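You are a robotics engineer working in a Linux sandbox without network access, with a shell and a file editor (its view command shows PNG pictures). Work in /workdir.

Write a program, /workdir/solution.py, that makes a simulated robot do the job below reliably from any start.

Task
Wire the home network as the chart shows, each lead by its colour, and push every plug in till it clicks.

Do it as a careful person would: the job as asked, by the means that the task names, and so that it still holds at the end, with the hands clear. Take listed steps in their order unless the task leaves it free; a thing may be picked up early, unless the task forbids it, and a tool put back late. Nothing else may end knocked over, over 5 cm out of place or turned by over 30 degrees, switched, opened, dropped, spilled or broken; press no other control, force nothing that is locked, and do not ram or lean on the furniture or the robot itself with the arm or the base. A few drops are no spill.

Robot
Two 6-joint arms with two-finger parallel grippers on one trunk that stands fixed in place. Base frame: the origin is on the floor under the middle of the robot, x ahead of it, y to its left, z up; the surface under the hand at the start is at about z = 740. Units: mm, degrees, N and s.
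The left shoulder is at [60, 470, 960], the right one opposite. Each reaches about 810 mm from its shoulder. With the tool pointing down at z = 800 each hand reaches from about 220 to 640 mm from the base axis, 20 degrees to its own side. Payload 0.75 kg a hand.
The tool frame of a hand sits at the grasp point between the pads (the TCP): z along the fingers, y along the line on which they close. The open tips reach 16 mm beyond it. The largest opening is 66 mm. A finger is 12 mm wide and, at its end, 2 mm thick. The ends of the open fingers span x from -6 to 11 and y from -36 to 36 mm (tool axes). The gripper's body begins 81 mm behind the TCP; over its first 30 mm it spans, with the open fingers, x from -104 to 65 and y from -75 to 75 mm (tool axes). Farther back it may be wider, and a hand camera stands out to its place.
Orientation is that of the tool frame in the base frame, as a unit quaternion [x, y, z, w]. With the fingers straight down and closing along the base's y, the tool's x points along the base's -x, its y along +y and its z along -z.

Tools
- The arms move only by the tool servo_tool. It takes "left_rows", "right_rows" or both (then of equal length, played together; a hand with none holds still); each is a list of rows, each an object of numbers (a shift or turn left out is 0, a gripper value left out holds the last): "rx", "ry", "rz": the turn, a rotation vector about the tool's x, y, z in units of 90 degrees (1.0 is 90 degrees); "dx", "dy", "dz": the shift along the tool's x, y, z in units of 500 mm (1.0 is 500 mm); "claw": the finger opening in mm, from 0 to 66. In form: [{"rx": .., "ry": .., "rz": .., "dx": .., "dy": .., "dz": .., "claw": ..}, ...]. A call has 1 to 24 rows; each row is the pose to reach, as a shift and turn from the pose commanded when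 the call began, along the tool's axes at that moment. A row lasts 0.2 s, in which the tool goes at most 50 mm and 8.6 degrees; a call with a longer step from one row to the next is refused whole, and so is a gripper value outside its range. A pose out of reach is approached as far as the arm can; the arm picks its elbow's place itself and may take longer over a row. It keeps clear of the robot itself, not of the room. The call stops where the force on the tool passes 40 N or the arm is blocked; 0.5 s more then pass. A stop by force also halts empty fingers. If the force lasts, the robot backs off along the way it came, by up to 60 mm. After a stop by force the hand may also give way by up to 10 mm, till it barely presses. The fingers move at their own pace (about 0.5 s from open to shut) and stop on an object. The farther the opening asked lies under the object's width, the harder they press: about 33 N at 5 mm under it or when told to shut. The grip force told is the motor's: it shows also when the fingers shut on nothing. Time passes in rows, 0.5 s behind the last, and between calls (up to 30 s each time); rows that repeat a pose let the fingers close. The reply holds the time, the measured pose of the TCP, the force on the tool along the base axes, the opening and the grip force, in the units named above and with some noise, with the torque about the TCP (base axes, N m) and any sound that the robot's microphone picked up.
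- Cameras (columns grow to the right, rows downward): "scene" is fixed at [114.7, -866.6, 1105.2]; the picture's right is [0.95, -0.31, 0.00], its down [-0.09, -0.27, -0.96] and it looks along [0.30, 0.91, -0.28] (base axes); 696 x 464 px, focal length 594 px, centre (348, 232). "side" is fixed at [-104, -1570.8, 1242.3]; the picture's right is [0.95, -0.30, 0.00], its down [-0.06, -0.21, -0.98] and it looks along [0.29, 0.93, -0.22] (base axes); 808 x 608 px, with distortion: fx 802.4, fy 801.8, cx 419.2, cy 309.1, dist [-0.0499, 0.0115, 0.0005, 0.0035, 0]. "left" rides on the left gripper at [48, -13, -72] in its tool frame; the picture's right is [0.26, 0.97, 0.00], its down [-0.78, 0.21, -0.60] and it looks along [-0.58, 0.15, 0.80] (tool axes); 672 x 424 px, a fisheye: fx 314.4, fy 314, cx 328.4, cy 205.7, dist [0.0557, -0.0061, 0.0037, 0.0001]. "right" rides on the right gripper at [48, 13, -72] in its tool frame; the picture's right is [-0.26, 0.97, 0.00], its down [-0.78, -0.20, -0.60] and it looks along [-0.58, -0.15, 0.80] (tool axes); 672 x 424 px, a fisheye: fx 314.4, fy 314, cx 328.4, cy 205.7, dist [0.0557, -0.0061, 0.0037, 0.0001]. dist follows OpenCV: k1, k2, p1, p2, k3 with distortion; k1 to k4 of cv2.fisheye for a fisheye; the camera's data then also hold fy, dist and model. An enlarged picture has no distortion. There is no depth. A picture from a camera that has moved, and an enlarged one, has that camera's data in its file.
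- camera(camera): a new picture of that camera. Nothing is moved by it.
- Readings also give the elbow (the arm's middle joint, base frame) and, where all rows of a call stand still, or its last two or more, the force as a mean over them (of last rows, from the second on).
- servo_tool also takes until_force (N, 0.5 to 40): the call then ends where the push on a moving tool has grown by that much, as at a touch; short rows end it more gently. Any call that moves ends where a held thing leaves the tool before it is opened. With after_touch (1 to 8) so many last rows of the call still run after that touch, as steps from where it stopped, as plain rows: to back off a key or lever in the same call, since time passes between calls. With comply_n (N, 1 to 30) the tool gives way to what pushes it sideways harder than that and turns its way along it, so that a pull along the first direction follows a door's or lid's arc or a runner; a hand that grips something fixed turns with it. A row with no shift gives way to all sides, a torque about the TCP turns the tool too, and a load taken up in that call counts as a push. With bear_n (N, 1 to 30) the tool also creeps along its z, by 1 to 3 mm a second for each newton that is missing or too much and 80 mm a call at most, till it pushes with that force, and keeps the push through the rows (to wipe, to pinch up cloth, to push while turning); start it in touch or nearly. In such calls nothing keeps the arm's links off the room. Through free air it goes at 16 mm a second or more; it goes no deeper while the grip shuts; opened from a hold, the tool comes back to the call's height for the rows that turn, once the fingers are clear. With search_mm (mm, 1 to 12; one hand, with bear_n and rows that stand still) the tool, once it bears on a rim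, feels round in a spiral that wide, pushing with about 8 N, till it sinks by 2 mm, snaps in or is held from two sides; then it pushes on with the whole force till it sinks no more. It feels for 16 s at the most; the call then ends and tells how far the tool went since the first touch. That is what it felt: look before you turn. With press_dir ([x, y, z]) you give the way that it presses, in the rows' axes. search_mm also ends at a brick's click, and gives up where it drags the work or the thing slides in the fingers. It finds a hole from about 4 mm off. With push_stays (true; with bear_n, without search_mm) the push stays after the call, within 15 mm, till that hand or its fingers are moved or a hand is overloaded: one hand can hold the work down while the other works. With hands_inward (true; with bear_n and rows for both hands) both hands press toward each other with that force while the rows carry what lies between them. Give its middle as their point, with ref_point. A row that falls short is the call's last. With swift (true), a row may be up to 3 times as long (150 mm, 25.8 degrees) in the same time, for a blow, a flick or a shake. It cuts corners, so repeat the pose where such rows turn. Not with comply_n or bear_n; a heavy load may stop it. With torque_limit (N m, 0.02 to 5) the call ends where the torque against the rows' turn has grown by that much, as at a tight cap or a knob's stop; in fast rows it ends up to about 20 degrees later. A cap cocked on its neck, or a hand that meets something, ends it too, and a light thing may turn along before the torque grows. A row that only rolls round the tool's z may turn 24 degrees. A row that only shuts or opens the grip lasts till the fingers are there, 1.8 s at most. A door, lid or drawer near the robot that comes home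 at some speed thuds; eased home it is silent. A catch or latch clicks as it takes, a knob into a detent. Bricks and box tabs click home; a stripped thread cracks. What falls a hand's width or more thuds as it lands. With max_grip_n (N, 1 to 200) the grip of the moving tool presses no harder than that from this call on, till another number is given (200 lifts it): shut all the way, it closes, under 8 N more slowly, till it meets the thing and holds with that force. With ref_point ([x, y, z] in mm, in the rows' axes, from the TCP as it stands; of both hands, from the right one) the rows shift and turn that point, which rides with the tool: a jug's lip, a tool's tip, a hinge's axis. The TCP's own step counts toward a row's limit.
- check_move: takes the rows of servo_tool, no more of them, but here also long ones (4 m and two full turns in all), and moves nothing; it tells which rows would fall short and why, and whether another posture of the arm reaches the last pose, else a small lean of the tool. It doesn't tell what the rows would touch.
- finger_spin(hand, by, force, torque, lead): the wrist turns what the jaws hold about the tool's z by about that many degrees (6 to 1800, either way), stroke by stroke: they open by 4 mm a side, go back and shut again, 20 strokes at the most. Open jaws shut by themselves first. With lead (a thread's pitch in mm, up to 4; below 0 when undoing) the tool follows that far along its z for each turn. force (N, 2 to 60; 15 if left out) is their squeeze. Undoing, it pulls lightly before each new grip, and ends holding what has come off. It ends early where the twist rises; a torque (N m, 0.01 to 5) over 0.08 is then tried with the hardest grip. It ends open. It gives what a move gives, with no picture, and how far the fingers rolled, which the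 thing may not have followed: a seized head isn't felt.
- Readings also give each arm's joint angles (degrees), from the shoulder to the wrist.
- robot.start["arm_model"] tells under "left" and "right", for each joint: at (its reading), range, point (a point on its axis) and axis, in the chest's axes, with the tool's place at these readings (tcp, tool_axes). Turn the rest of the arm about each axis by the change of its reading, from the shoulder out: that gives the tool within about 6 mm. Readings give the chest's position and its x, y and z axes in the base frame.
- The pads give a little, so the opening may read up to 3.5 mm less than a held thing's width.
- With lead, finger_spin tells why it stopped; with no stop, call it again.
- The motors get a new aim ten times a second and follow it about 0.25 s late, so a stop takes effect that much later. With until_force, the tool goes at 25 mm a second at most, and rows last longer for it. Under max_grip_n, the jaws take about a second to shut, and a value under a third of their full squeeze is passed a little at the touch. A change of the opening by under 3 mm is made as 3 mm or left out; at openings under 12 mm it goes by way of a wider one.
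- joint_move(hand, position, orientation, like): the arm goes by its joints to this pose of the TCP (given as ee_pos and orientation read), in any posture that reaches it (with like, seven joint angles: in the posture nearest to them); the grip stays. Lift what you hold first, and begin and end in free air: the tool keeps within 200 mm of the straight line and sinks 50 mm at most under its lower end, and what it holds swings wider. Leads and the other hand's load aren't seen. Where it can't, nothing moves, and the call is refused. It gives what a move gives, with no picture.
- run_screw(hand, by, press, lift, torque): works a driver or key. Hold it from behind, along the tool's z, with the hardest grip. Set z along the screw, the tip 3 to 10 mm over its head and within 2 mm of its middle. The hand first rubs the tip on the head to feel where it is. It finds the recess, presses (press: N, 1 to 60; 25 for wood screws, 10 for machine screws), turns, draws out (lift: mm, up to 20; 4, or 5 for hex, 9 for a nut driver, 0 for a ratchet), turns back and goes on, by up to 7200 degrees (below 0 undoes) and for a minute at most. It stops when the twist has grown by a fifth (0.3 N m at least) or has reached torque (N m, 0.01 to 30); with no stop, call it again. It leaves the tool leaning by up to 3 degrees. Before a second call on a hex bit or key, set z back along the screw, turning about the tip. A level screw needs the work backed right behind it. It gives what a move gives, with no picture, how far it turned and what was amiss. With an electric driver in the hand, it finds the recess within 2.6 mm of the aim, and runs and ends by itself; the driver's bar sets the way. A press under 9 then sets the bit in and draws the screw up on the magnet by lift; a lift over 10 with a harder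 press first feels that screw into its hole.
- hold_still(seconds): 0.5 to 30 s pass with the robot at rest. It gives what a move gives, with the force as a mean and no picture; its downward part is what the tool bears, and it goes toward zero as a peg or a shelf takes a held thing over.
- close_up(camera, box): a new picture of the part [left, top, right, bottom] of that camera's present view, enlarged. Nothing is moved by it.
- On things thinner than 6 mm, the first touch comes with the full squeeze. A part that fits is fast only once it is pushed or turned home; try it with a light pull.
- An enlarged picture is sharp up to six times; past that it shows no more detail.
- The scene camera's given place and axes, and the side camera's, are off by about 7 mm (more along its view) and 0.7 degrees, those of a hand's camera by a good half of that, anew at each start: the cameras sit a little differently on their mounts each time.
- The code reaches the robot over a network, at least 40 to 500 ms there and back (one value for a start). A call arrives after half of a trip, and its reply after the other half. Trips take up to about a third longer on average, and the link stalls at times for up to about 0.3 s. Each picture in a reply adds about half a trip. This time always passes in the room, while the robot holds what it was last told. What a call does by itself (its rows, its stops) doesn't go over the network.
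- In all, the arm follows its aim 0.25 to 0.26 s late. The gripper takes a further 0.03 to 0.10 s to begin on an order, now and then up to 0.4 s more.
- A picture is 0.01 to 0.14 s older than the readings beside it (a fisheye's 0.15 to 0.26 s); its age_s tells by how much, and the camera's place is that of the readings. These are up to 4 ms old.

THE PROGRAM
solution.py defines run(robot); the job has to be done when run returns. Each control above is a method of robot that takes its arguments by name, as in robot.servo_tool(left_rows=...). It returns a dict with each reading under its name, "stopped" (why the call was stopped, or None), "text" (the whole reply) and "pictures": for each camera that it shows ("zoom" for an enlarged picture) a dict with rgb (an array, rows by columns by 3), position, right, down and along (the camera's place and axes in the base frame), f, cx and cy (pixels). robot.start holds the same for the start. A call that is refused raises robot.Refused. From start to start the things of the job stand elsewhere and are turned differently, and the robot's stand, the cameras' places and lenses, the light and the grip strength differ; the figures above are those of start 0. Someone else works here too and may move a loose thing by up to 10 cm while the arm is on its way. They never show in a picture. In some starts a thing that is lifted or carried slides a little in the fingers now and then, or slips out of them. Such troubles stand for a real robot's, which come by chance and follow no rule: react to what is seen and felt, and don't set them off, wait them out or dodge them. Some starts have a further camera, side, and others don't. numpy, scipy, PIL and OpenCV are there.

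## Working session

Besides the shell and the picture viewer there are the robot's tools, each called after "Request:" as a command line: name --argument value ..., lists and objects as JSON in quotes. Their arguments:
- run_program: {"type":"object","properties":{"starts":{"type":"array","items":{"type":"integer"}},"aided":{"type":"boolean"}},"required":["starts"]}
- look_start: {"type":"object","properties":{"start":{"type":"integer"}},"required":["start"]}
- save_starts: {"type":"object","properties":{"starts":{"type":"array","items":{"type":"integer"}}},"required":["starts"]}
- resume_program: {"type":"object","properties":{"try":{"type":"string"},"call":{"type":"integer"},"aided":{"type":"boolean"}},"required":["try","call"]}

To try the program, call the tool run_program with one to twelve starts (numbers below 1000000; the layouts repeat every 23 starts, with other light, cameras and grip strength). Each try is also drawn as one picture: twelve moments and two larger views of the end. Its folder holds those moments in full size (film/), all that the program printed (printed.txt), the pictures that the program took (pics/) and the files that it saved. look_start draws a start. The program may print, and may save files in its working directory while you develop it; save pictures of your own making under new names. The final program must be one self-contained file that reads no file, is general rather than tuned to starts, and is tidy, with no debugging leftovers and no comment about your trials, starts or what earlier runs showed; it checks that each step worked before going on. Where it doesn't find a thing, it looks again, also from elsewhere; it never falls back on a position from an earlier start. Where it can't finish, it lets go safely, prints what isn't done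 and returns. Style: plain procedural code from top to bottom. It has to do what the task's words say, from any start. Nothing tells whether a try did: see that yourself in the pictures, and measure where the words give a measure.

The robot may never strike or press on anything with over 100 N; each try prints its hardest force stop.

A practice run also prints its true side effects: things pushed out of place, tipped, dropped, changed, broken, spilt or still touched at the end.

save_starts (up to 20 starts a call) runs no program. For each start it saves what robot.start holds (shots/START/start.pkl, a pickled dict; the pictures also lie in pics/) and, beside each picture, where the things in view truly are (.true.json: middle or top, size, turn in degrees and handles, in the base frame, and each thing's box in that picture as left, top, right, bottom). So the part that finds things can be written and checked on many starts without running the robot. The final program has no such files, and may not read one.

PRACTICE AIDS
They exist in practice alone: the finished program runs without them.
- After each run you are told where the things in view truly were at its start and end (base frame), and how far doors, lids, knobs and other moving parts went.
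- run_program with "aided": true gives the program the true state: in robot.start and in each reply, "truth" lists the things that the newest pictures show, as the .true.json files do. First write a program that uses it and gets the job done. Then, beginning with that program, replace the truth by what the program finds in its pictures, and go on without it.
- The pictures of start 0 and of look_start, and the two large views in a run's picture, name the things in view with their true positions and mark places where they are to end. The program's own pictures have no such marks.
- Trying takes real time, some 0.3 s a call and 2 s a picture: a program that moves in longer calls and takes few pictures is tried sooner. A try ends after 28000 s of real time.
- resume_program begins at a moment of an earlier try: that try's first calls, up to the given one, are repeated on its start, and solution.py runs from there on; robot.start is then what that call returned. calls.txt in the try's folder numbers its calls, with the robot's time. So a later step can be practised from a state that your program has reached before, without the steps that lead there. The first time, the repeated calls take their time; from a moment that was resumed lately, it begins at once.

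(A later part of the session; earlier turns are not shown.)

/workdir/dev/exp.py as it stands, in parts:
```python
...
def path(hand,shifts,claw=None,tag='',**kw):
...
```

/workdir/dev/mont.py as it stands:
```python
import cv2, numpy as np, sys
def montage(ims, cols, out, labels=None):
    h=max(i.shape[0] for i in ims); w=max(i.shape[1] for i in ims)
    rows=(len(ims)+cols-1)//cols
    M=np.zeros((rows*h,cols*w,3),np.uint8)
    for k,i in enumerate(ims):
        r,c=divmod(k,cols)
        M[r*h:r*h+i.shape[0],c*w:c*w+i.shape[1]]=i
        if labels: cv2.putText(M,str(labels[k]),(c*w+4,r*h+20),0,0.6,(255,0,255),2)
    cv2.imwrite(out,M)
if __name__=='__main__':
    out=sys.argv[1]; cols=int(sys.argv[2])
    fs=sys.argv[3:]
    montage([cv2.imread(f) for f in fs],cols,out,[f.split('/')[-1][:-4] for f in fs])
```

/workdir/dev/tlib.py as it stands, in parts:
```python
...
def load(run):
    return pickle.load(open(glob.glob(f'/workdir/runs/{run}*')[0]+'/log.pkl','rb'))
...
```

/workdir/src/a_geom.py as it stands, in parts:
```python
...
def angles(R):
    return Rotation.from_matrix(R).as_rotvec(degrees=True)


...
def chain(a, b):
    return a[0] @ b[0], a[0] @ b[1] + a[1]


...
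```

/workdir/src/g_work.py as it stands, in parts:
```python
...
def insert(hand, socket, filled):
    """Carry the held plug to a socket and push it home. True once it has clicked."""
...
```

```bash
cd /workdir && cat src/h_plan.py src/i_run.py
```

```text
# The plan is made on a table of lead ends: row k holds x, y and heading of the plug that belongs in socket k, and
# the last row the white lead's fixed end. over[a, b] tells whether lead a lies on lead b. An end is moved to one of
# the SPOTS or, as the place after the last spot, into its socket. The search handles many states at once.
CORD_LENGTH = 363.0
HOMES = np.array([[-BODY_FRONT, y, 0] for y in SOCKETS[:, 1]] + [[-BOOT_END - 5, 360, 0]])
SPOTS = np.array([[x, y, 0] for y in range(-460, 301, 20) for x in range(-60, -165, -25)], float)
SPOTS_PER_BAND = 15
IN_SOCKET = len(SPOTS)
TABLE_EDGE = 240.0
MOVE_COST, HOOK_COST = 1.5, 6.0
BEAM = 500


def pose_at(end):
    return turn(Z * end[2]), np.r_[end[:2], BODY_HALF]


def as_complex(places):
    return (places[..., 0] + 1j * places[..., 1]).astype(np.complex64)


def lead_path(end, other):
    """About where a lead with these two ends lies."""
    plugs = np.stack([end, other], -2)
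    back = -np.exp(1j * np.radians(plugs[..., 2]))
    boot = as_complex(plugs) - BOOT_END * back
    handle = boot + 0.573 * np.sqrt(np.maximum(CORD_LENGTH ** 2 - abs(np.diff(boot)) ** 2, 0)) * back
    t = np.linspace(0, 1, 22)
    cord = boot @ [(1 - t) ** 3, t ** 3] + handle @ [3 * t * (1 - t) ** 2, 3 * t * t * (1 - t)]
    return np.concatenate([as_complex(plugs), cord], -1).astype(np.complex64)


def distances(places, paths):
    """From each place to each lead's path."""
    return abs(places[..., None, None] - paths[..., None, :, :]).min(-1)


def clutter(apart, lead):
    """What it costs to grip a plug of a lead, at these distances from all leads."""
    own = np.arange(len(COLOURS)) == np.asarray(lead)[..., None]
    return 3 * np.exp(-(np.where(own, np.inf, apart).min(-1) / 26) ** 2)


def misfit(job, socket, place, other):
    """What it costs that an end at place comes too near to crossing its lead's other end, or too far from it."""
    d = as_complex(place - other)
    return (np.maximum(0, np.maximum(65 - d.imag * job["side"][socket], abs(d) - 290)) / 20) ** 2


def natural_heading(job, socket, place, other):
    """How a loose end at place is turned outward by its cord."""
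    return np.clip(0.3 * (abs(as_complex(place - other)) - 130), 0, 60) * job["side"][socket]


def tangle(job, states, socket):
    """What it costs to carry an end to each place while other leads lie on its own: past their plugs, it hooks them."""
    y = states["ends"][:, None, :, 1]
    beyond = (job["places"][socket, :, 1, None] - y) * np.sign(y - y[..., socket, None])
    upper = states["over"][:, None, job["lead"], job["lead"][socket]]
    return (upper * (0.25 + HOOK_COST * np.clip(beyond / 30 + 0.5, 0, 1))).sum(2)


def pick(states, rows):
    return {key: value[rows] for key, value in states.items()}


def after_moves(job, states, socket, place, cost):
    """Change each state by its move."""
    rows, other, own = np.arange(len(socket)), job["mate"][socket], job["lead"][socket]
    ends, over = states["ends"], states["over"]
    ends[rows, socket], states["reach"][rows, socket] = job["places"][socket, place], job["lift"][place]
    states["place"][rows, socket] = place
    for a, b in ((socket, other), (other, socket)):
        loose = states["place"][rows, a] != IN_SOCKET
        ends[rows, a, 2] = natural_heading(job, a, ends[rows, a], ends[rows, b]) * loose
    states["paths"][rows, own] = path = lead_path(ends[rows, socket], ends[rows, other])
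    apart = distances(path, states["paths"]).min(1)
    apart[rows, own] = np.inf
    over[rows, :, own] &= apart < 28
    over[rows, own] = over[rows, own] & (apart < 28) | (apart < 16) & ~over[rows, :, own]
    return dict(states, cost=states["cost"] + cost, moves=np.hstack([states["moves"], np.c_[socket, place]]))


def work_left(job, states):
    """A guess at the cost of finishing. It also notes how far each plug is covered."""
    mate, lead, y = job["mate"], job["lead"], states["ends"][..., 1]
    loose = states["place"] != IN_SOCKET
    states["covered"] = clutter(distances(as_complex(states["ends"]), states["paths"]), lead)
    between = (y[:, :, None] - y[:, None]) * (y[:, :, None] - HOMES[:, 1]) < 0
    in_way = (between * states["over"][:, lead][:, :, lead] * np.where(loose, 0.8, HOOK_COST)[:, :, None]).sum(1)
    alone = (states["reach"] + job["finishing"][np.arange(len(mate)), states["place"][:, mate]]).min(2)
    alone = np.minimum(alone, alone[:, mate]) / (1 + loose[:, mate])
    return np.where(loose, alone + 0.6 * states["covered"] + in_way, 0).sum(1)


def moves_to_try(job, states, first_costs):
    """Each loose end into its socket, or onto the best spot in each band of the table: state, socket, place, cost."""
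    apart, moves = distances(as_complex(SPOTS), states["paths"]), []
    for k, places in enumerate(job["places"][:-1]):
        end, other = states["ends"][:, k, None], states["ends"][:, job["mate"][k], None]
        other_place = states["place"][:, job["mate"][k]]
        if first_costs is None:
            cost = (states["reach"][:, k, None] + job["lay"][k]).min(2) + states["covered"][:, k, None]
            cost[:, :-1] += clutter(apart, job["lead"][k])
        else:
            cost = first_costs[k][None]
        wrong = misfit(job, k, places, other)
        wrong[other_place == IN_SOCKET, -1] = 0
        needless = (abs(as_complex(places - end)) < 35) & (states["reach"][:, k].min(1, keepdims=True) < 1)
        cost = cost + MOVE_COST + wrong + tangle(job, states, k) + 3 * needless
        cost[states["place"][:, k] == IN_SOCKET] = np.inf
        merit = cost + job["left"][k][:, other_place].T
        best = merit[:, :-1].reshape(len(cost), -1, SPOTS_PER_BAND).argmin(2) + np.arange(0, IN_SOCKET, SPOTS_PER_BAND)
        best = np.c_[best, np.full(len(cost), IN_SOCKET)]
        merit = np.take_along_axis(merit, best, 1)
        rows, bands = np.nonzero(merit < np.minimum(merit.min(1, keepdims=True) + 3.5, 60))
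        moves.append((rows, np.full(len(rows), k), best[rows, bands], cost[rows, best[rows, bands]]))
    return [np.concatenate(column) for column in zip(*moves)]


def plan_moves(job, state, first_costs):
    """The moves (socket, place) of the cheapest way to finish that a beam search finds."""
    beam = {key: np.array([value]) for key, value in state.items()}
    best_cost, best_moves = np.inf, []
    for depth in range(24):
        rows, socket, place, cost = moves_to_try(job, beam, None if depth else first_costs)
        if not len(rows):
            break
        states = after_moves(job, pick(beam, rows), socket, place, cost)
        left = work_left(job, states)
        order = np.argsort(states["cost"] + left)
        done = order[left[order] == 0]
        if len(done) and states["cost"][done[0]] < best_cost:
            best_cost, best_moves = states["cost"][done[0]], states["moves"][done[0]]
        elif depth == 0:
            best_moves = states["moves"][order[0]]
        order = order[(states["cost"] + left)[order] < best_cost]
        kinds = np.c_[states["place"] // 10, states["over"].reshape(len(rows), -1)].astype(np.uint8)[order]
        if not len(order):
            break
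        beam = pick(states, order[np.sort(np.unique(kinds, axis=0, return_index=True)[1])[:BEAM]])
    return np.reshape(best_moves, (-1, 2)).astype(int)


def reach_cost(hand, plug_pose, pitch, backward=False):
    tool = chain(level(plug_pose), grip_pose(BEST_GRIP, pitch, backward))
    return strain(hand, tool) + 0.3 * strain(hand, hover_pose(tool))


def socket_cost(hand, socket, pitch):
    return 1.5 * strain(hand, chain(seated(socket), grip_pose(BEST_GRIP, pitch))) + abs(pitch - 25) / 60


def reach_costs(hands, places):
    """For each place and each hand, how awkward it is to grip a plug there."""
    return np.array([[min(reach_cost(hand, pose_at(place), pitch) for pitch in PITCHES) for hand in hands]
                     for place in places])


def add_lead_costs(job):
    """Work out what it costs to finish each lead, were it alone on the table.

    left: by an end, its place and the other end's place. finishing: by the gripped end, the other's place and the hand.
    """
    lift, places = job["lift"], job["places"]
    job["left"] = left = np.zeros((len(HOMES), len(lift), len(lift)))
    job["finishing"] = finishing = np.full((len(HOMES), len(lift), 2), 30.0)
    for k in list(range(len(SOCKETS))) * 5:
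        other = job["mate"][k]
        left[k] = np.minimum(lift[:, None] + finishing[k], lift + finishing[other][:, None]).min(2)
        total = left[k] + misfit(job, k, places[k][:, None], places[other])
        left[k, -1, -1] = total[-1, -1] = 0
        finishing[k] = np.minimum(MOVE_COST + (total[..., None] + job["lay"][k][:, None]).min(0), 30)


def make_job(hands, wiring):
    """All that is kept from step to step; its lists have an entry for each socket."""
    count = len(SOCKETS)
    mate, lead = np.zeros(len(HOMES), int), np.zeros(len(HOMES), int)
    for number, colour in enumerate(COLOURS):
        pair = (wiring[colour] + [count])[:2]
        mate[pair], lead[pair] = pair[::-1], number
    lift = reach_costs(hands, SPOTS)
    overhang = np.maximum(0, TABLE_EDGE + 170 + hands[0]["shift"][0] - SPOTS[:, :1])
    lay = lift + overhang / 100 + 0.15 * (SPOTS[:, :1] > -80)
    job = {"wiring": wiring, "mate": mate, "lead": lead, "side": np.sign(HOMES[:, 1] - HOMES[mate, 1]),
           "places": np.array([np.vstack([SPOTS, home]) for home in HOMES]), "lift": np.vstack([lift, [np.inf] * 2]),
           "lay": [np.vstack([lay, [socket_cost(hand, k, seat_pitch(hand, k)) for hand in hands]]) for k in range(count)],
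           "ends": HOMES.copy(), "filled": [], "idle": 0,
           "failures": [0] * count, "moves": [0] * count, "snags": [0] * count, "doubtful": [False] * count}
    add_lead_costs(job)
    return job


def present_state(hands, job, over):
    ends = job["ends"]
    place = abs(as_complex(ends[:, None] - SPOTS)).argmin(1)
    place[job["filled"] + [-1]] = IN_SOCKET
    first = [job["wiring"][colour][0] for colour in COLOURS]
    return {"ends": ends, "place": place, "over": over, "paths": lead_path(ends[first], ends[job["mate"][first]]),
            "reach": np.where(place[:, None] == IN_SOCKET, np.inf, np.minimum(reach_costs(hands, ends), 6)),
            "cost": 0.0, "moves": np.zeros(0, int)}




def is_plug(found):
    return found["score"] > 0.5 and found["share"] > 0.3 and found["score"] + found["share"] > 1.1


def survey(hands, filled, closely):
    """Look over the table from above. Gives the views."""
    places = [(290, 310, 1000, 0), (300, 170, 1000, -12), (290, 40, 1000, 3)]
    if closely:
        places += [(330, 90, 920, 5), (270, 180, 930, -8), (370, 260, 920, 0), (340, 420, 940, 0), (260, 430, 960, -8)]
    views = []
    for hand in hands:
        for pose in (lookout(hand, *place) for place in places):
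            if np.isfinite(strain(hand, pose)):
                travel(hand, pose, FREE_HEIGHT, 15, 45)
                views.append(hand_view(hand, look(hand, filled, (6, 6, 6, 1.5, 1.5, 1.5), least=60)[0][0]))
        park(hand)
    return views


def loose_plugs(views, colour):
    """The plugs of a colour that lie on the table, the surest first."""
    found = [dict(f, views=[view]) for view in views for f in find_plugs(view, colour) if is_plug(f)]
    found.sort(key=lambda f: np.linalg.norm(f["pose"][1] - f["views"][0]["camera"][1]) / 600 - f["score"] - f["share"])
    plugs = []
    for f in found:
        if all(np.linalg.norm(f["pose"][1] - plug["pose"][1]) > 16 for plug in plugs):
            plugs.append(f)
    return plugs


def check_seat(hands, job, socket):
    """Make sure that a socket's plug is home: push it again where it stands out, and strike it off where it is gone."""
    hand = min(hands, key=lambda hand: socket_cost(hand, socket, seat_pitch(hand, socket)))
    colour = next(colour for colour, sockets in job["wiring"].items() if socket in sockets)
    park(hands[hand is hands[0]])
    pose = view_seat(hand, socket, colour, job["filled"])
    for _ in range(2):
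        if pose is not None and not is_home(pose):
            push_again(hand, socket, colour, pose)
            pose = view_seat(hand, socket, colour, job["filled"])
    if pose is None:
        job["filled"].remove(socket)
    job["doubtful"][socket] = pose is not None and not is_home(pose)


def take_stock(hands, job, closely):
    """Find the loose plugs and give each its socket, so that no lead crosses itself."""
    views = survey(hands, job["filled"], closely)
    plugs, ends = {}, job["ends"]
    for colour, sockets in job["wiring"].items():
        found = loose_plugs(views, colour)
        if sum(f["score"] + f["share"] > 1.5 for f in found) > len(set(sockets) - set(job["filled"])):
            for socket in set(sockets) & set(job["filled"]):
                check_seat(hands, job, socket)
            for hand in hands:
                park(hand)
        free = [socket for socket in sockets if socket not in job["filled"]]
        found = sorted(found[:len(free)], key=lambda f: -f["pose"][1][1])
        if len(found) == 1:
            free.sort(key=lambda socket: np.linalg.norm(ends[socket, :2] - found[0]["pose"][1][:2]))
        for socket, plug in zip(free, found):
            plugs[socket] = plug
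            ends[socket] = *plug["pose"][1][:2], heading(plug["pose"])
    ends[job["filled"]] = HOMES[job["filled"]]
    return plugs, views


def room_at(places, views, colour):
    """For each place on the table, how near a plug laid there comes to a lead of another colour."""
    grid = np.stack(np.broadcast_arrays(np.arange(-340.0, 0, 2)[:, None], np.arange(-600.0, 600, 2)[None], 5.0), -1)
    taken = np.zeros(grid.shape[:2], bool)
    for view in views:
        leads = np.any([view["soft"][c] > 0.35 for c in COLOURS[1:] if c != colour], axis=0) & ~view["mask"]
        taken |= sample(leads.astype(np.uint8), project(view["pic"], view["camera"], grid), cv2.INTER_NEAREST, 0) > 0
    room = 2 * cv2.distanceTransform((~taken).astype(np.uint8), cv2.DIST_L2, 3)
    line = places[:, None, :2] + np.arange(-18, 19, 6)[:, None] * [1, 0]
    return sample(room, (line - grid[0, 0, :2])[..., ::-1] / 2).min(1)


def ways_to_grip(hands, pose):
    """The ways (cost, hand, pitch, backward) in which a plug at this pose can be gripped."""
    ways = [(reach_cost(hand, pose, pitch, backward) + backward + abs(pitch - 22) / 50, hand, pitch, backward)
            for hand in hands for pitch in (-10, 0, 10) + PITCHES for backward in (False, True)]
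    return [way for way in ways if np.isfinite(way[0])]


def way_to_socket(ways, socket, failures):
    """The best of the ways for plugging in; after a failure, one with another pitch."""
    liked = PITCHES[(1 + 2 * failures) % len(PITCHES)]
    ways = [(cost + socket_cost(hand, socket, pitch) + abs(pitch - liked) / 15 * (failures > 0), hand, pitch, backward)
            for cost, hand, pitch, backward in ways if pitch in PITCHES and not backward]
    return min(ways, key=lambda way: way[0], default=(np.inf, None, 0, False))


def way_to_spot(ways, spot, yaw):
    """The best of the ways for laying a plug on a spot, turned by about yaw; and the pose in which it then lies."""
    options = []
    for off in (0, -20, 20, -45, 45, -80, 80, -120, 120):
        pose = pose_at([*spot[:2], yaw + off])
        options += [((cost + reach_cost(hand, pose, *grip) + abs(off) / 30, hand, *grip), pose) for cost, hand, *grip in ways]
    return min(options, key=lambda option: option[0][0], default=((np.inf, None, 0, False), None))


def seen_costs(hands, job, state, socket, plug, views):
    """What it costs to take a plug to each place, going by what the views show around it and on the spots."""
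    if plug is None:
        return np.full(IN_SOCKET + 1, np.inf)
    ways, lead = ways_to_grip(hands, plug["pose"]), job["lead"][socket]
    covered = clutter(distances(as_complex(np.vstack([SPOTS, job["ends"][socket]])), state["paths"]), lead)
    grip = choose_grip(plug["views"], plug)[0] + 0.3 * covered[-1] + 0.7 * job["failures"][socket]
    lift = [min((way[0] for way in ways if way[1] is hand), default=np.inf) for hand in hands]
    spots = (lift + job["lay"][socket][:-1]).min(1) + 0.3 * covered[:-1] + 0.3 * job["moves"][socket]
    spots += 3 * np.exp(-(room_at(SPOTS, views, plug["colour"]) / 18) ** 2)
    return grip + np.r_[spots, way_to_socket(ways, socket, 0)[0] + 0.3 * job["failures"][socket]]


def choose_move(hands, job, plugs, views):
    """The socket whose plug is moved next and the spot where it is laid (None for the socket itself), if any."""
    state = present_state(hands, job, layering(views))
    moves = plan_moves(job, state, [seen_costs(hands, job, state, k, plugs.get(k), views) for k in range(len(SOCKETS))])
    if not len(moves):
        return None
    socket, place = moves[0].tolist()
    return socket, None if place == IN_SOCKET else SPOTS[place]


def lay_aside(hand, job, socket, views, way, origin, within):
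    """Lay the held plug on the clearest place within a distance of origin that keeps its lead in shape."""
    offsets = np.array([[a, b, 0] for a in (-1, -0.5, 0, 0.5, 1) for b in (-1, -0.5, 0, 0.5, 1)])
    places = np.r_[origin[:2], 0] + within * offsets
    places[:, 0] = np.minimum(places[:, 0], SPOTS[:, 0].max())
    costs = 3 * np.exp(-(room_at(places, views, hand["colour"]) / 25) ** 2) + np.linalg.norm(offsets, axis=1) / 3
    costs += misfit(job, socket, places, job["ends"][job["mate"][socket]]) / 4
    costs += [min(reach_cost(hand, pose_at([*place[:2], origin[2]]), *way[2:]), 20) for place in places]
    put_down(hand, pose_at([*places[costs.argmin(), :2], origin[2]]), min(tool_pose(hand)[1][2], CARRY_HEIGHT))


def move_plug(hands, job, plug, socket, spot, views):
    """Take a plug to its socket, or to a spot on the table. True where it got there."""
    ways, origin = ways_to_grip(hands, plug["pose"]), job["ends"][socket].copy()
    if spot is None:
        way = way_to_socket(ways, socket, job["failures"][socket])
    else:
        way, pose = way_to_spot(ways, spot, 0.7 * natural_heading(job, socket, spot, job["ends"][job["mate"][socket]]))
        job["moves"][socket] += 1
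    cost, hand, pitch, backward = way
    if not np.isfinite(cost) or not pick_up(hand, plug, pitch, backward, job["filled"]):
        return False
    if carries_cord(hand) and job["snags"][socket] < 3:
        job["snags"][socket] += 1
        lay_aside(hand, job, socket, views, way, origin, 40)
        return False
    if spot is not None:
        done = put_down(hand, pose, CARRY_HEIGHT)
        job["ends"][socket] = spot if done else origin
    else:
        done = insert(hand, socket, job["filled"])
        if done:
            job["filled"].append(socket)
            let_go(hand, 32, -18 * X)
        elif hand["gap"] > 3 and np.linalg.norm(held_pose(hand)[1] - SOCKETS[socket]) < 95:
            origin = HOMES[socket] - 70 * X
    if not done and hand["gap"] > 3:
        lay_aside(hand, job, socket, views, way, origin, 30)
    return done


def clear_hands(hands):
    """Lower and release whatever is still held, and park both hands."""
    for hand in hands:
        if hand["held"] is not None:
            place = held_pose(hand)[1]
            if hand["gap"] > 3 and nudge(hand, X * min(0, SPOTS[:, 0].max() - place[0]), pace=10):
                nudge(hand, Z * (BODY_HALF + 5 - place[2]), pace=10)
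            let_go(hand, 28, np.zeros(3))
        park(hand)


def work_step(hands, job):
    """Look, then move one plug; or, once all are in, check them. True when nothing is left to do."""
    if len(job["filled"]) == len(SOCKETS):
        for socket in range(len(SOCKETS)):
            check_seat(hands, job, socket)
        return len(job["filled"]) == len(SOCKETS)
    plugs, views = take_stock(hands, job, False)
    if len(plugs) + len(job["filled"]) < len(SOCKETS):
        plugs, views = take_stock(hands, job, True)
    move = choose_move(hands, job, plugs, views)
    if move is None:
        job["idle"] += 1
        return job["idle"] > 2
    if not move_plug(hands, job, plugs[move[0]], *move, views):
        job["failures"][move[0]] += 1
    return False


def run(robot):
    hands = [make_hand(robot, "right"), make_hand(robot, "left")]
    if not find_row(hands):
        print("Not done: the devices were not found, so nothing is plugged in.")
        return
    wiring = read_chart(hands)
    if wiring is None:
        print("Not done: the chart could not be read, so nothing is plugged in.")
        return
    job = make_job(hands, wiring)
    finished = False
    for _ in range(45):
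        try:
            finished = work_step(hands, job)
        except robot.Refused as refusal:
            print("A step was refused:", refusal)
        clear_hands(hands)
        if finished or sum(job["failures"]) > 11:
            break
    for socket, name in enumerate(SOCKET_NAMES):
        if socket not in job["filled"]:
            print("Not done: no plug is in", name)
        elif job["doubtful"][socket]:
            print("Not done: the plug still stands out of", name)
```

```bash
cd /workdir && cat dev/debug.py build.sh dev/f.sh dev/sum.py dev/tlib.py dev/t_plan.py; ls dev; ls; ls -d */ | head -30
```

```text
# ---- development layer ----
import pickle, time
np.set_printoptions(precision=1,suppress=True,linewidth=220)
DBG=dict(out=None,pics=[],depth=0,t=0,truth=None,O=None,calls=0,events=[])
def say(*a): print(' '*DBG['depth']+f"[{DBG['calls']}]",*a,file=DBG['out'],flush=True)
def fmt(a):
    if isinstance(a,tuple) and len(a)==2 and getattr(a[0],'shape',0)==(3,3): return f"<{a[1]} {angles(a[0])}>"
    if isinstance(a,dict):
        if 'robot' in a: return a['name']
        if 'colour' in a: return f"{a['colour']}@{a['pose'][1]} h{heading(a['pose']):.0f}"
        if 'along' in a: return str(list(a.values()))
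        return '{}'
    if isinstance(a,(list,tuple)): return '['+','.join(fmt(b) for b in a)+']' if len(a)<10 else '[..]'
    if isinstance(a,float): return f'{a:.2f}'
    return str(a)
def wrap(name,after=None,args=True):
    f=globals()[name]
    def g(*a,**k):
        if args: say('>',name,*[fmt(b) for b in a])
        DBG['depth']+=1
        r=f(*a,**k)
        DBG['depth']-=1
        if after: after(r,*a,**k)
        else: say('<',name,fmt(r))
        return r
    globals()[name]=g
def tr_plug(colour,p):
    if not DBG['truth'] or DBG['O'] is None: return ''
    T=[t for t in DBG['truth'] if t['name']==colour+' plug']
    if not T: return ''
    t=min(T,key=lambda t:np.linalg.norm(t['centre']-DBG['O']-p)); return f"TRUE {np.array(t['centre'])-DBG['O']} h{(t['yaw']+270)%360-180} t{t['tilt']}"
def a_send(r,hand,rows,**k):
    DBG['calls']+=1
    extra=[l for l in r['text'].split('\n') if not l.startswith(('left','right','chest','time','stops so far','stopped in'))]
    d=tool_pose(hand)[0]@[rows[-1].get(n,0)*500 for n in('dx','dy','dz')]
    s=f"nose {nose(hand)} {angles(held_pose(hand)[0])}" if hand['held'] is not None else ''
    say('.',hand['name'][0],'d',d,'at',tool_pose(hand)[1],s,'F',hand['force'],'gap',hand['gap'],{a:b for a,b in k.items() if a!='press_dir'} or '','STOP '+str(r['stopped'])[:110] if r['stopped'] else '',extra or '',np.array(r[hand['name']+'_joint angles'])[4:].astype(int))
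def a_pic(r,hand,around=None,size=0):
    DBG['calls']+=1
    p={k:v for k,v in r.items() if k!='rgb'}; p.update(jpg=cv2.imencode('.png',r['rgb'])[1],cam=hand['name'],mount=hand['mount'],gap=hand['gap'],tool=tool_pose(hand),read=hand['read'],held=hand['held'],truth=DBG['truth'],tag=str(DBG['calls']),colour=hand.get('colour'))
    DBG['pics'].append(p)
def a_look(r,hand,*a,**k):
    for p in DBG['pics'][-len(r[0]):]: p['prior']=p['tool']; p['tool']=tool_pose(hand); p['filled']=list(a[0])
    say('look pic',len(DBG['pics'])-len(r[0]),hand['name'],r[1],DBG['loc'],hand['shift'],angles(hand['turn']))
def a_locate(r,*a): DBG['loc']=(r[1],round(r[2],2))
def a_fit(r,views,colour,*a):
    if views[0]['pic'].get('model')!='fisheye': say('fit pic',len(DBG['pics'])-1,colour,fmt(r[0]),round(r[1],2),tr_plug(colour,r[0][1]) if r[0][1][0]<-20 else '')
def a_held(r,hand,pic): say('held',r,fmt(held_pose(hand)),tr_plug(hand['colour'],held_pose(hand)[1]))
NAMES='wB yB yA bB gB rB bA gA rA'.split()
def a_stock(r,hands,job,closely):
    say('stock',closely,'filled',job['filled'],'missing',[NAMES[k] for k in range(9) if k not in r[0] and k not in job['filled']])
    for k,p in r[0].items(): say('  plug',NAMES[k],fmt(p),round(p['score'],2),round(p['share'],2),tr_plug(p['colour'],p['pose'][1]))
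def a_plan(M,job,st,fc):
    S={k:np.array([v]) for k,v in st.items()}; txt=[]
    for i,(k,p) in enumerate(M):
        work_left(job,S); tg=tangle(job,S,k)[0,p]; cv=S['covered'][0,k] if i else fc[k][p]
        txt.append(f"{NAMES[k]}{'!' if p==IN_SOCKET else '(%d,%d)'%tuple(SPOTS[p,:2])}"+(f'<T{tg:.1f}>' if tg>1.1 else '')+(f'[{cv:.1f}]' if cv>1.2 else ''))
        S=after_moves(job,S,np.array([k]),np.array([p]),0)
    say('plan',' '.join(txt) or 'None','| over',','.join(COLOURS[a][0]+'/'+COLOURS[b][0] for a,b in zip(*np.nonzero(st['over']))))
def a_grip(r,views,plug):
    if DBG['depth']>1: say('grip',fmt(r))
class Spy:
    def __init__(s,r): s.r=r; s.start=r.start; s.Refused=r.Refused
    def __getattr__(s,n):
        def f(**k):
            o=getattr(s.r,n)(**k)
            if o.get('truth'): DBG['truth']=o['truth']
            return o
        return f
wrap('send',a_send,False); wrap('take_picture',a_pic,False); wrap('look',a_look,False); wrap('locate',a_locate,False)
wrap('fit_plug',a_fit,False); wrap('measure_held',a_held,False); wrap('take_stock',a_stock,False); wrap('choose_grip',a_grip,False); wrap('plan_moves',a_plan,False)
for n in ('pick_up','insert','put_down','push_home','view_seat','push_again','unload'): wrap(n)
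for n in ('fit_to_insert','carries_cord','hover_over','close_on','move_plug'): wrap(n,args=False)
if 'read_chart' not in globals():
    def read_chart(hands): return dict(white=[0],yellow=[1,2],blue=[3,6],green=[4,7],red=[5,8])
else: wrap('read_chart',lambda r,*a:say('chart',r),False)
_run=run
def run(robot):
    DBG['out']=open('log.txt','w')
    for t in robot.start.get('truth') or []:
        if t['name']=='white lead':
            c=max(t['corners'],key=lambda c:c[0]); DBG['O']=np.array([c[0]-2,c[1]-360,740.])
    t0=time.process_time()
    try: _run(Spy(robot))
    except Exception:
        import traceback; say('CRASH',traceback.format_exc()); raise
    finally:
        say('cpu',time.process_time()-t0); pickle.dump(dict(pics=DBG['pics'],O=DBG['O']),open('log.pkl','wb'))
#!/bin/sh
cd /workdir; cat src/[a-z]_*.py > solution.py
[ "$1" = final ] || cat dev/debug.py >> solution.py
python3 -m py_compile solution.py
f () 
{ 
    awk -v a=$2 -v b=$3 '{ if (match($0,/\[[0-9]+\]/)) {n=substr($0,RSTART+1,RLENGTH-2)+0; if(n>=a&&n<=b) print}}' runs/$1/log.txt | sed -E 's/ at \[[^]]*\]//; s/STOP stopped in row [0-9]+ \((left|right) hand\)://; s/ +/ /g; s/\[[ 0-9-]*\]$//' | grep -v "fit pic" | cut -c1-${4:-150}
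}
"""One line per run: moves made, with failures marked."""
import re,glob,sys
for f in [f for a in sys.argv[1:] for f in sorted(glob.glob(f'/workdir/runs/{a}*/log.txt'))]:
    out=[]
    for l in open(f):
        n=re.search(r'\[(\d+)\]',l); n=n[1] if n else ''
        if '] plan' in l: out.append(l.split()[2])
        elif 'stock True' in l: out.append('CLOSE'+l.split('missing')[1].strip().replace("'",''))
        elif 'hover_over None' in l: out.append('HOVER@'+n)
        elif 'close_on False' in l: out.append('GRIP@'+n)
        elif 'carries_cord True' in l: out.append('CORD@'+n)
        elif 'fit_to_insert False' in l: out.append('UNFIT@'+n)
        elif 'push_home False' in l: out.append('rim')
        elif '< insert False' in l: out.append('INS@'+n)
        elif 'put_down False' in l: out.append('PUT@'+n)
        elif 'view_seat None' in l: out.append('EMPTY@'+n)
        elif '> push_again' in l: out.append('AGAIN'+l.split()[4]+'@'+n)
        elif 'STOP' in l and 'search_mm' not in l: out.append('STOP@'+n)
        elif 'CRASH' in l: out.append('CRASH')
        elif '] cpu' in l: out.append(f'| calls {n} cpu {float(l.split()[-1]):.0f}')
    print(f.split('/')[-2]+':',' '.join(out))
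import sys,time,pickle,glob; sys.path.insert(0,'/workdir/dev')
from cam import start,truth
from mont import montage
for f in sorted(glob.glob('/workdir/src/[a-z]_*.py')): exec(open(f).read())
np.set_printoptions(precision=2,suppress=True,linewidth=200)
def rd(r,h): return Rotation.from_quat(r[h+'_orientation']).as_matrix(),np.array(r[h+'_ee_pos'],float)
def org(st):
    c=max([t for t in truth(st) if t['name']=='white lead'][0]['corners'],key=lambda c:c[0]); return np.array([c[0]-2,c[1]-360,740.])
def yaw_of(R): return np.degrees(np.arctan2(R[1,0],R[0,0]))
def draw(im,pic,camera,plug,col=(255,0,255)):
    local=chain(inverse(plug),camera); P,T,N=plug_outline(local[1])
    for u in project(pic,local,np.vstack([P,[[NOSE_TIP,-5.8,4],[NOSE_TIP,5.8,4]]])): cv2.circle(im,tuple((u*8).astype(int)),8,col,-1,cv2.LINE_AA,3)
def load(run):
    return pickle.load(open(glob.glob(f'/workdir/runs/{run}*')[0]+'/log.pkl','rb'))
def pic_of(p):
    q=dict(p); q['rgb']=cv2.imdecode(p['jpg'],1); return q
def hand_of(p):
    return dict(name=p['cam'],mount=p['mount'],gap=p['gap'],read=p['tool'],turn=np.eye(3),shift=np.zeros(3),held=p['held'],colour=p['colour'])
def view_of(p): return hand_view(hand_of(p),pic_of(p))
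import sys,os; sys.path.insert(0,'/workdir/dev')
from tlib import *
import tlib
exec(os.environ.get('P',''),tlib.__dict__)
class R_: pass
r=R_(); r.start=start(0)
hands=[make_hand(r,'right'),make_hand(r,'left')]
wiring=dict(white=[0],yellow=[1,2],blue=[3,6],green=[4,7],red=[5,8])
name={k:c[0]+('B' if k==min(v) else 'A') for c,v in wiring.items() for k in v}
for s in map(int,sys.argv[1:]):
    O=org(s); T=truth(s)
    for h in hands: h['shift']=-O
    job=make_job(hands,wiring); lead=job['lead']; ends=job['ends']
    for c,v in wiring.items():
        ends[v]=sorted([(*(np.array(t['centre'])-O)[:2],(t['yaw']+270)%360-180) for t in T if t['name']==c+' plug'],key=lambda a:-a[1])
    st=present_state(hands,job,None); paths=st['paths']
    touch=distances(paths,paths).min(1)<16
    for order in ([0,1,2,3,4],[4,3,2,1,0]):
        o=np.array(order); st['over']=over=touch&(o[:,None]>o)
        ap=distances(as_complex(SPOTS),paths); cn=clutter(distances(as_complex(ends),paths),lead)
        fc=[cn[k]+(st['reach'][k]+job['lay'][k]).min(1)+np.r_[clutter(ap,lead[k]),0] for k in range(9)]
        t1=time.time(); M=plan_moves(job,st,fc); dt=time.time()-t1
        txt=[]; S={k:np.array([v]) for k,v in st.items()}
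        for k,p in M:
            work_left(job,S); tg=tangle(job,S,k)[0,p]; cv=S['covered'][0,k]
            txt.append(f"{name[k]}{'!' if p==IN_SOCKET else '(%d,%d)'%tuple(SPOTS[p,:2])}"+(f'<T{tg:.1f}>' if tg>1.1 else '')+(f'<c{cv:.1f}>' if cv>1.2 else ''))
            S=after_moves(job,S,np.array([k]),np.array([p]),0)
        print(s,','.join(COLOURS[a][0]+'/'+COLOURS[b][0] for a,b in zip(*np.nonzero(over))),f"{dt:.0f}s n={len(M)}",' '.join(txt),flush=True)
base.py
brief.sh
cam.py
debug.py
e1.py
e2.py
e3.py
edge.py
errmodel.py
exp.py
f.sh
fingerba.py
kin.py
last.py
mont.py
plot.py
plugba.py
row.py
rowba.pkl
rowba.py
rowba2.pkl
rowba2.py
rowdata.pkl
show.py
sum.py
t_coarse.py
t_held.py
t_lineup.py
t_loc.py
t_moves.py
t_over.py
t_plan.py
t_push.py
tlib.py
v_held.py
v_loc.py
v_steps.py
__pycache__
build.sh
dev
pics
runs
shots
solution.py
src
start0
viz
__pycache__/
dev/
pics/
runs/
shots/
src/
start0/
viz/
```

```bash
cd /workdir && ls runs | tail -20 && cat > dev/t_fix.py <<'EOF'
import sys; sys.path.insert(0,'/workdir/dev')
from tlib import *
rows=[]
for run in sys.argv[1:]:
    L=load(run); fixes={'left':[],'right':[]}
    for p in L['pics']:
        if 'prior' not in p or p.get('model')!='fisheye': continue
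        if np.allclose(p['prior'][1],p['tool'][1]): continue
        R,q=p['tool']; r=p['read']; T=R@r[0].T; S=q-r[1]
        F=fixes[p['cam']]
        if F:
            d=[np.linalg.norm(f[0][1]-r[1])+4*np.linalg.norm(angles(f[0][0]@r[0].T)) for f in F]
            f=F[int(np.argmin(d))]
            pred=chain((f[1]@r[0],r[1]+f[2]),p['mount']); true=chain(p['tool'],p['mount']); last=chain(p['prior'],p['mount'])
            rows.append([min(d),q[2],p['held'] is not None,np.linalg.norm(pred[1]-true[1]),np.linalg.norm(angles(pred[0]@true[0].T)),np.linalg.norm(last[1]-true[1]),np.linalg.norm(angles(last[0]@true[0].T))])
            F[:]=[f for f,dd in zip(F,d) if dd>30]
        F.append((r,T,S))
A=np.array(rows)
for lo,hi in((0,130),(130,400)):
  for a,b in ((0,15),(15,30),(30,60),(60,100),(100,160),(160,250),(250,900)):
    m=(A[:,0]>=a)&(A[:,0]<b)&(A[:,1]>lo)&(A[:,1]<=hi)
    if m.sum(): print('z',lo,hi,'apart',a,b,'n',m.sum(),'recall mm/deg p50,p90',np.percentile(A[m,3],[50,90]),np.percentile(A[m,4],[50,90]),'last',np.percentile(A[m,5],[50,90]),np.percentile(A[m,6],[50,90]))
EOF
python3 dev/t_fix.py $(ls runs | grep ^016)
```

```text
014_start2
014_start7
015_start0
015_start1
015_start10
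015_start11
015_start12
015_start14
015_start19
015_start20
015_start3
015_start7
015_start8
015_start9
016_start1
016_start11
016_start19
016_start20
016_start8
016_start9
z 0 130 apart 0 15 n 47 recall mm/deg p50,p90 [0.38 0.67] [0.11 0.19] last [0.44 3.16] [0.16 1.3 ]
z 0 130 apart 15 30 n 21 recall mm/deg p50,p90 [0.98 3.35] [0.26 1.2 ] last [1.89 6.79] [0.4  1.89]
z 0 130 apart 30 60 n 103 recall mm/deg p50,p90 [0.96 1.87] [0.23 0.46] last [1.11 3.43] [0.25 1.1 ]
z 0 130 apart 60 100 n 73 recall mm/deg p50,p90 [1.45 3.41] [0.38 0.79] last [1.89 4.65] [0.69 1.37]
z 0 130 apart 100 160 n 73 recall mm/deg p50,p90 [1.36 2.61] [0.43 0.91] last [2.29 4.06] [0.72 1.36]
z 0 130 apart 160 250 n 35 recall mm/deg p50,p90 [1.9  4.92] [0.56 1.11] last [2.33 6.96] [0.77 2.13]
z 0 130 apart 250 900 n 16 recall mm/deg p50,p90 [3.3  4.43] [1.01 1.59] last [2.93 4.36] [1.1  1.87]
z 130 400 apart 0 15 n 602 recall mm/deg p50,p90 [0.95 3.02] [0.19 0.58] last [1.4  2.96] [0.5  1.05]
z 130 400 apart 15 30 n 55 recall mm/deg p50,p90 [1.72 3.64] [0.38 0.6 ] last [1.83 3.11] [0.43 1.38]
z 130 400 apart 30 60 n 2 recall mm/deg p50,p90 [1.34 1.72] [0.24 0.25] last [2.83 4.4 ] [1.75 2.94]
z 130 400 apart 60 100 n 5 recall mm/deg p50,p90 [4.39 8.57] [0.94 1.04] last [1.69 5.19] [0.52 1.49]
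z 130 400 apart 100 160 n 6 recall mm/deg p50,p90 [3.7  6.96] [0.74 1.52] last [1.96 5.61] [0.67 1.68]
z 130 400 apart 160 250 n 21 recall mm/deg p50,p90 [1.45 2.8 ] [0.52 0.89] last [1.57 3.49] [0.55 1.44]
z 130 400 apart 250 900 n 12 recall mm/deg p50,p90 [3.17 8.73] [1.17 2.22] last [3.17 8.73] [1.17 2.22]
```

```bash
cd /workdir && cat > /tmp/zf.py <<'EOF'
import re,glob,numpy as np
np.set_printoptions(precision=1,suppress=True,linewidth=200)
rows=[]
for f in glob.glob('runs/016*/log.txt'):
    for l in open(f):
        m=re.search(r'\] \. (\w) d \[([^\]]*)\] at \[([^\]]*)\].* F \[([^\]]*)\] gap ([\d.]+)',l)
        if m and 'bear_n' not in l:
            d,at,F=(np.array(m[k].split(),float) for k in (2,3,4)); rows.append([*d,*at,*F,float(m[5]),'STOP' in l])
A=np.array(rows)
for name,m in (('high down',(A[:,5]>30)&(A[:,2]<-2)),('high up',(A[:,5]>30)&(A[:,2]>2)),('high flat',(A[:,5]>30)&(abs(A[:,2])<=2)),('low down',(A[:,5]<22)&(A[:,2]<-.5)),('low still',(A[:,5]<22)&(abs(A[:,:3]).sum(1)==0))):
    print(name,m.sum(),'Fz pct',np.percentile(A[m,8],[1,10,50,75,90,99]),'|Fxy|',np.percentile(np.hypot(A[m,6],A[m,7]),[50,90,99]))
EOF
python3 /tmp/zf.py; grep -h -B4 "STOP" runs/016*/log.txt | grep -v "search_mm\|fit pic" | sed -E 's/ +/ /g; s/nose \[[^]]*\] \[[^]]*\]//; s/STOP stopped in row [0-9]+ \((left|right) hand\)://' | cut -c1-140 | head -70
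```

```text
high down 1858 Fz pct [-2.6 -1.5  0.6  1.1  1.5  2.3] |Fxy| [2.8 4.5 5.6]
high up 1360 Fz pct [-3.5 -2.7 -1.6 -0.1  0.7  1.5] |Fxy| [2.2 4.1 6.3]
high flat 1502 Fz pct [-9.6 -1.8  0.4  1.   1.5  4.8] |Fxy| [ 2.9  5.1 13.6]
low down 276 Fz pct [ 0.   0.7  1.7  3.7  6.  14.2] |Fxy| [ 2.4  5.2 10.3]
low still 231 Fz pct [-0.4  0.3  1.6  3.5  6.2 14.9] |Fxy| [2.3 4.6 8.9]
 [542] < fit_to_insert True
 [543] . r d [ 6.8 -1. -0.1] at [-37.2 25.7 45.2]  F [-2.3 -4.8 1.1] gap 13.9 [-42 50 84]
 [544] . r d [ 4.2 -0.4 -0.5] at [-32.8 24.6 44.4]  F [-2.6 -4.6 1.4] gap 13.9 [-41 50 83]
 [544] > push_home right True
--
 [162] . l d [ 7.7 -0.5 -0.5] at [-37.9 239.6 44.4]  F [-2.9 1.4 0.2] gap 13.7 [-10 24 21]
 [163] . l d [ 7.3 0.3 -0.3] at [-30. 239. 44.3]  F [-3.3 0.2 0. ] gap 13.7 [-9 25 20]
 [164] . l d [ 3. 0.7 -0.1] at [-26.1 240.1 43.8]  F [-2.9 -0.1 0.1] gap 13.7 [-8 26 19]
 [164] > push_home left True
--
 [381] . r d [ -1.3 -0.7 -44.7] at [ -84. -377.9 47.5]  F [-0.4 -0.1 1.4] gap 13.7 [-10 35 38]
 [382] . r d [ -1.4 -2.1 -27.9] at [ -78.5 -379.1 27.9]  F [-1.2 -1.2 13.6] gap 13.7 [-12 32 40]
 [383] . r d [-7.2 -0.8 -8.3] at [ -77.6 -379.1 27. ]  F [-1.1 -2.6 22.8] gap 13.7 [-13 32 41]
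 [384] . r d [-8.2 -0.8 -7.4] at [ -77.5 -379.1 26.8]  F [ 3.3 -1.6 29.5] gap 13.7 [-12 32 40]
 [385] . r d [0. 0. 0.] at [ -83.5 -379.9 19.4]  F [-0.1 -0.2 2.8] gap 27.7  the force on the tool passed its limit at 45 N (the readings ar
--
 [531] . l d [ 3.1 -0.3 0.4] at [-32.6 -25.2 46.5]  F [-3.1 2.4 0.4] gap 13.7 [-20 44 54]
 [532] . l d [ 2.4 0. -0.2] at [-28.7 -24.8 47. ]  F [-2.6 3.3 0.8] gap 13.7 [-19 44 54]
 [533] . l d [-1.1 -0.2 -0.5] at [-29.4 -25.1 46.1]  F [-2.5 2.7 -0.1] gap 13.7 [-20 44 54]
 [533] > push_home left True
--
 [629] . r d [0. 0. 0.] at [ -64.4 -311.6 21.5]  F [-4.1 -2.8 0.7] gap 27.2 [-26 46 90]
 [630] . r d [ 1.8 1.9 59.9] at [ -70.5 -316.2 53.7] F [ 5.4 9.2 -11.6] gap 29.4 [-24 52 86]
 [630] < put_down True
[630] < move_plug False
[631] . r d [ 3.8 2.3 66.1] at [ -77.9 -314.7 69.8] F [ 6.8 6.5 -9.8] gap 32.8  the force on the tool passed its limit at 40 N (the readings
--
 [718] . r d [3.1 0.1 0. ] at [ -31.6 -179. 45. ]  F [-3.3 -3.9 0.7] gap 13.7 [-23 54 59]
 [719] . r d [ 1.4 -0.6 -0.1] at [ -28.9 -179.7 46. ]  F [-3.1 -4.7 0. ] gap 13.7 [-22 54 58]
 [720] . r d [-1. -0.1 -0.7] at [ -31.2 -179.4 44.7]  F [-3.1 -4.4 0.7] gap 13.7 [-23 54 59]
 [720] > push_home right True
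--
 [777] < fit_to_insert True
 [778] . l d [7.2 0.5 0.2] at [-35.1 24.7 43.4]  F [-2.5 2.2 0.8] gap 13.7 [-41 29 73]
 [779] . l d [ 3.6 0.4 -0.1] at [-29.7 25.2 43. ]  F [-2. 2.3 0.6] gap 13.7 [-40 29 72]
 [779] > push_home left True
--
 [844] . r d [-0.4 0.8 -0.4] at [ -43.8 -384.4 43.7]  F [-2.8 -1.4 1.5] gap 13.7 [-129 46 161]
 [845] . r d [ 5.5 -0.2 -0.1] at [ -38.1 -384.6 42.9]  F [-2.5 -1.8 1.5] gap 13.7 [-130 46 161]
 [846] . r d [ 3.1 -0.1 0.4] at [ -35.5 -384.2 43.7]  F [-2.3 -0.7 1. ] gap 13.7 [-130 45 160]
 [846] > push_home right True
--
 [445] . l d [ 4.6 -1. -0.4] at [-25.7 240.3 43.5]  F [-2.1 0.7 0.8] gap 13.8 [-20 26 47]
 [446] . l d [ 0.1 -0.2 0.5] at [-25.9 240.5 43.7]  F [-2.4 1.1 0.1] gap 13.8 [-20 26 47]
 [447] . l d [ 0.3 -0.3 0.4] at [-24.9 239.5 44.6]  F [-2.2 0.6 0.3] gap 13.8 [-20 27 47]
 [447] > push_home left True
--
 [956] . l d [ 0.2 -0.5 60. ] at [-119.5 224. 70.3] F [ 11.5 -5.9 -10.9] gap 29.4 [-26 40 88]
 [956] < put_down True
[956] < move_plug False
[957] . l d [ 0.6 -0.3 49.7] at [-123. 227.4 118. ] F [ 3.1 -2.1 -5.6] gap 28.5 [-22 48 83]
[958] . l d [-89.9 62.5 150.1] at [-139.4 234.4 143.1] F [ 6.9 -3.3 -9.9] gap 30.6  the force on the tool passed its limit at 50 N (the read
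--
 [1518] held False <[ -95.2 -113.4 29.1] [ -0.6 1.1 -12.1]> TRUE [ -73. -109. 23.] h3.0 t81
 [1518] < carries_cord False
 [1518] > insert right 7 [1,2,5,0,6,8,3,4]
 [1519] . r d [ 0.2 0.3 36.3] at [-100.8 -115.3 70.7]  F [ 16.4 14.4 -12.6] gap 5.7 [-28 50 86]
 [1520] . r d [ 35.5 -167.7 -0.7] at [-100. -131.5 79.7]  F [-2.2 -2.3 0.6] gap 2.7  the force on the tool passed its limit at 47 N (the rea
--
 [55] . l d [ 3.9 -0.2 0. ] at [-27.6 239.3 44.7]  F [-2.7 2.5 0. ] gap 13.8 [-34 24 60]
 [56] . l d [ 1.5 0.7 -0.3] at [-25.2 239.2 43.9]  F [-3.3 1.9 1.1] gap 13.8 [-33 24 60]
 [57] . l d [-0.7 0.8 0.1] at [-25.5 240.4 44.1]  F [-2.9 1.2 0.1] gap 13.8 [-33 24 60]
 [57] > push_home left True
--
 [825] < fit_to_insert True
 [826] . r d [ 6.4 -0.4 0. ] at [-39.4 25.9 43.7]  F [-2.5 -5.2 1.4] gap 13.8 [-42 52 79]
 [827] . r d [ 3. -0.6 0.6] at [-36.6 24.6 44.7]  F [-3.1 -4.1 1.3] gap 13.8 [-42 52 79]
 [827] > push_home right True
--
 [186] . l d [ 3.1 -0.8 -0.2] at [-33.9 -75.5 43.5]  F [-3. 4.1 1.3] gap 13.8 [-37 50 77]
```

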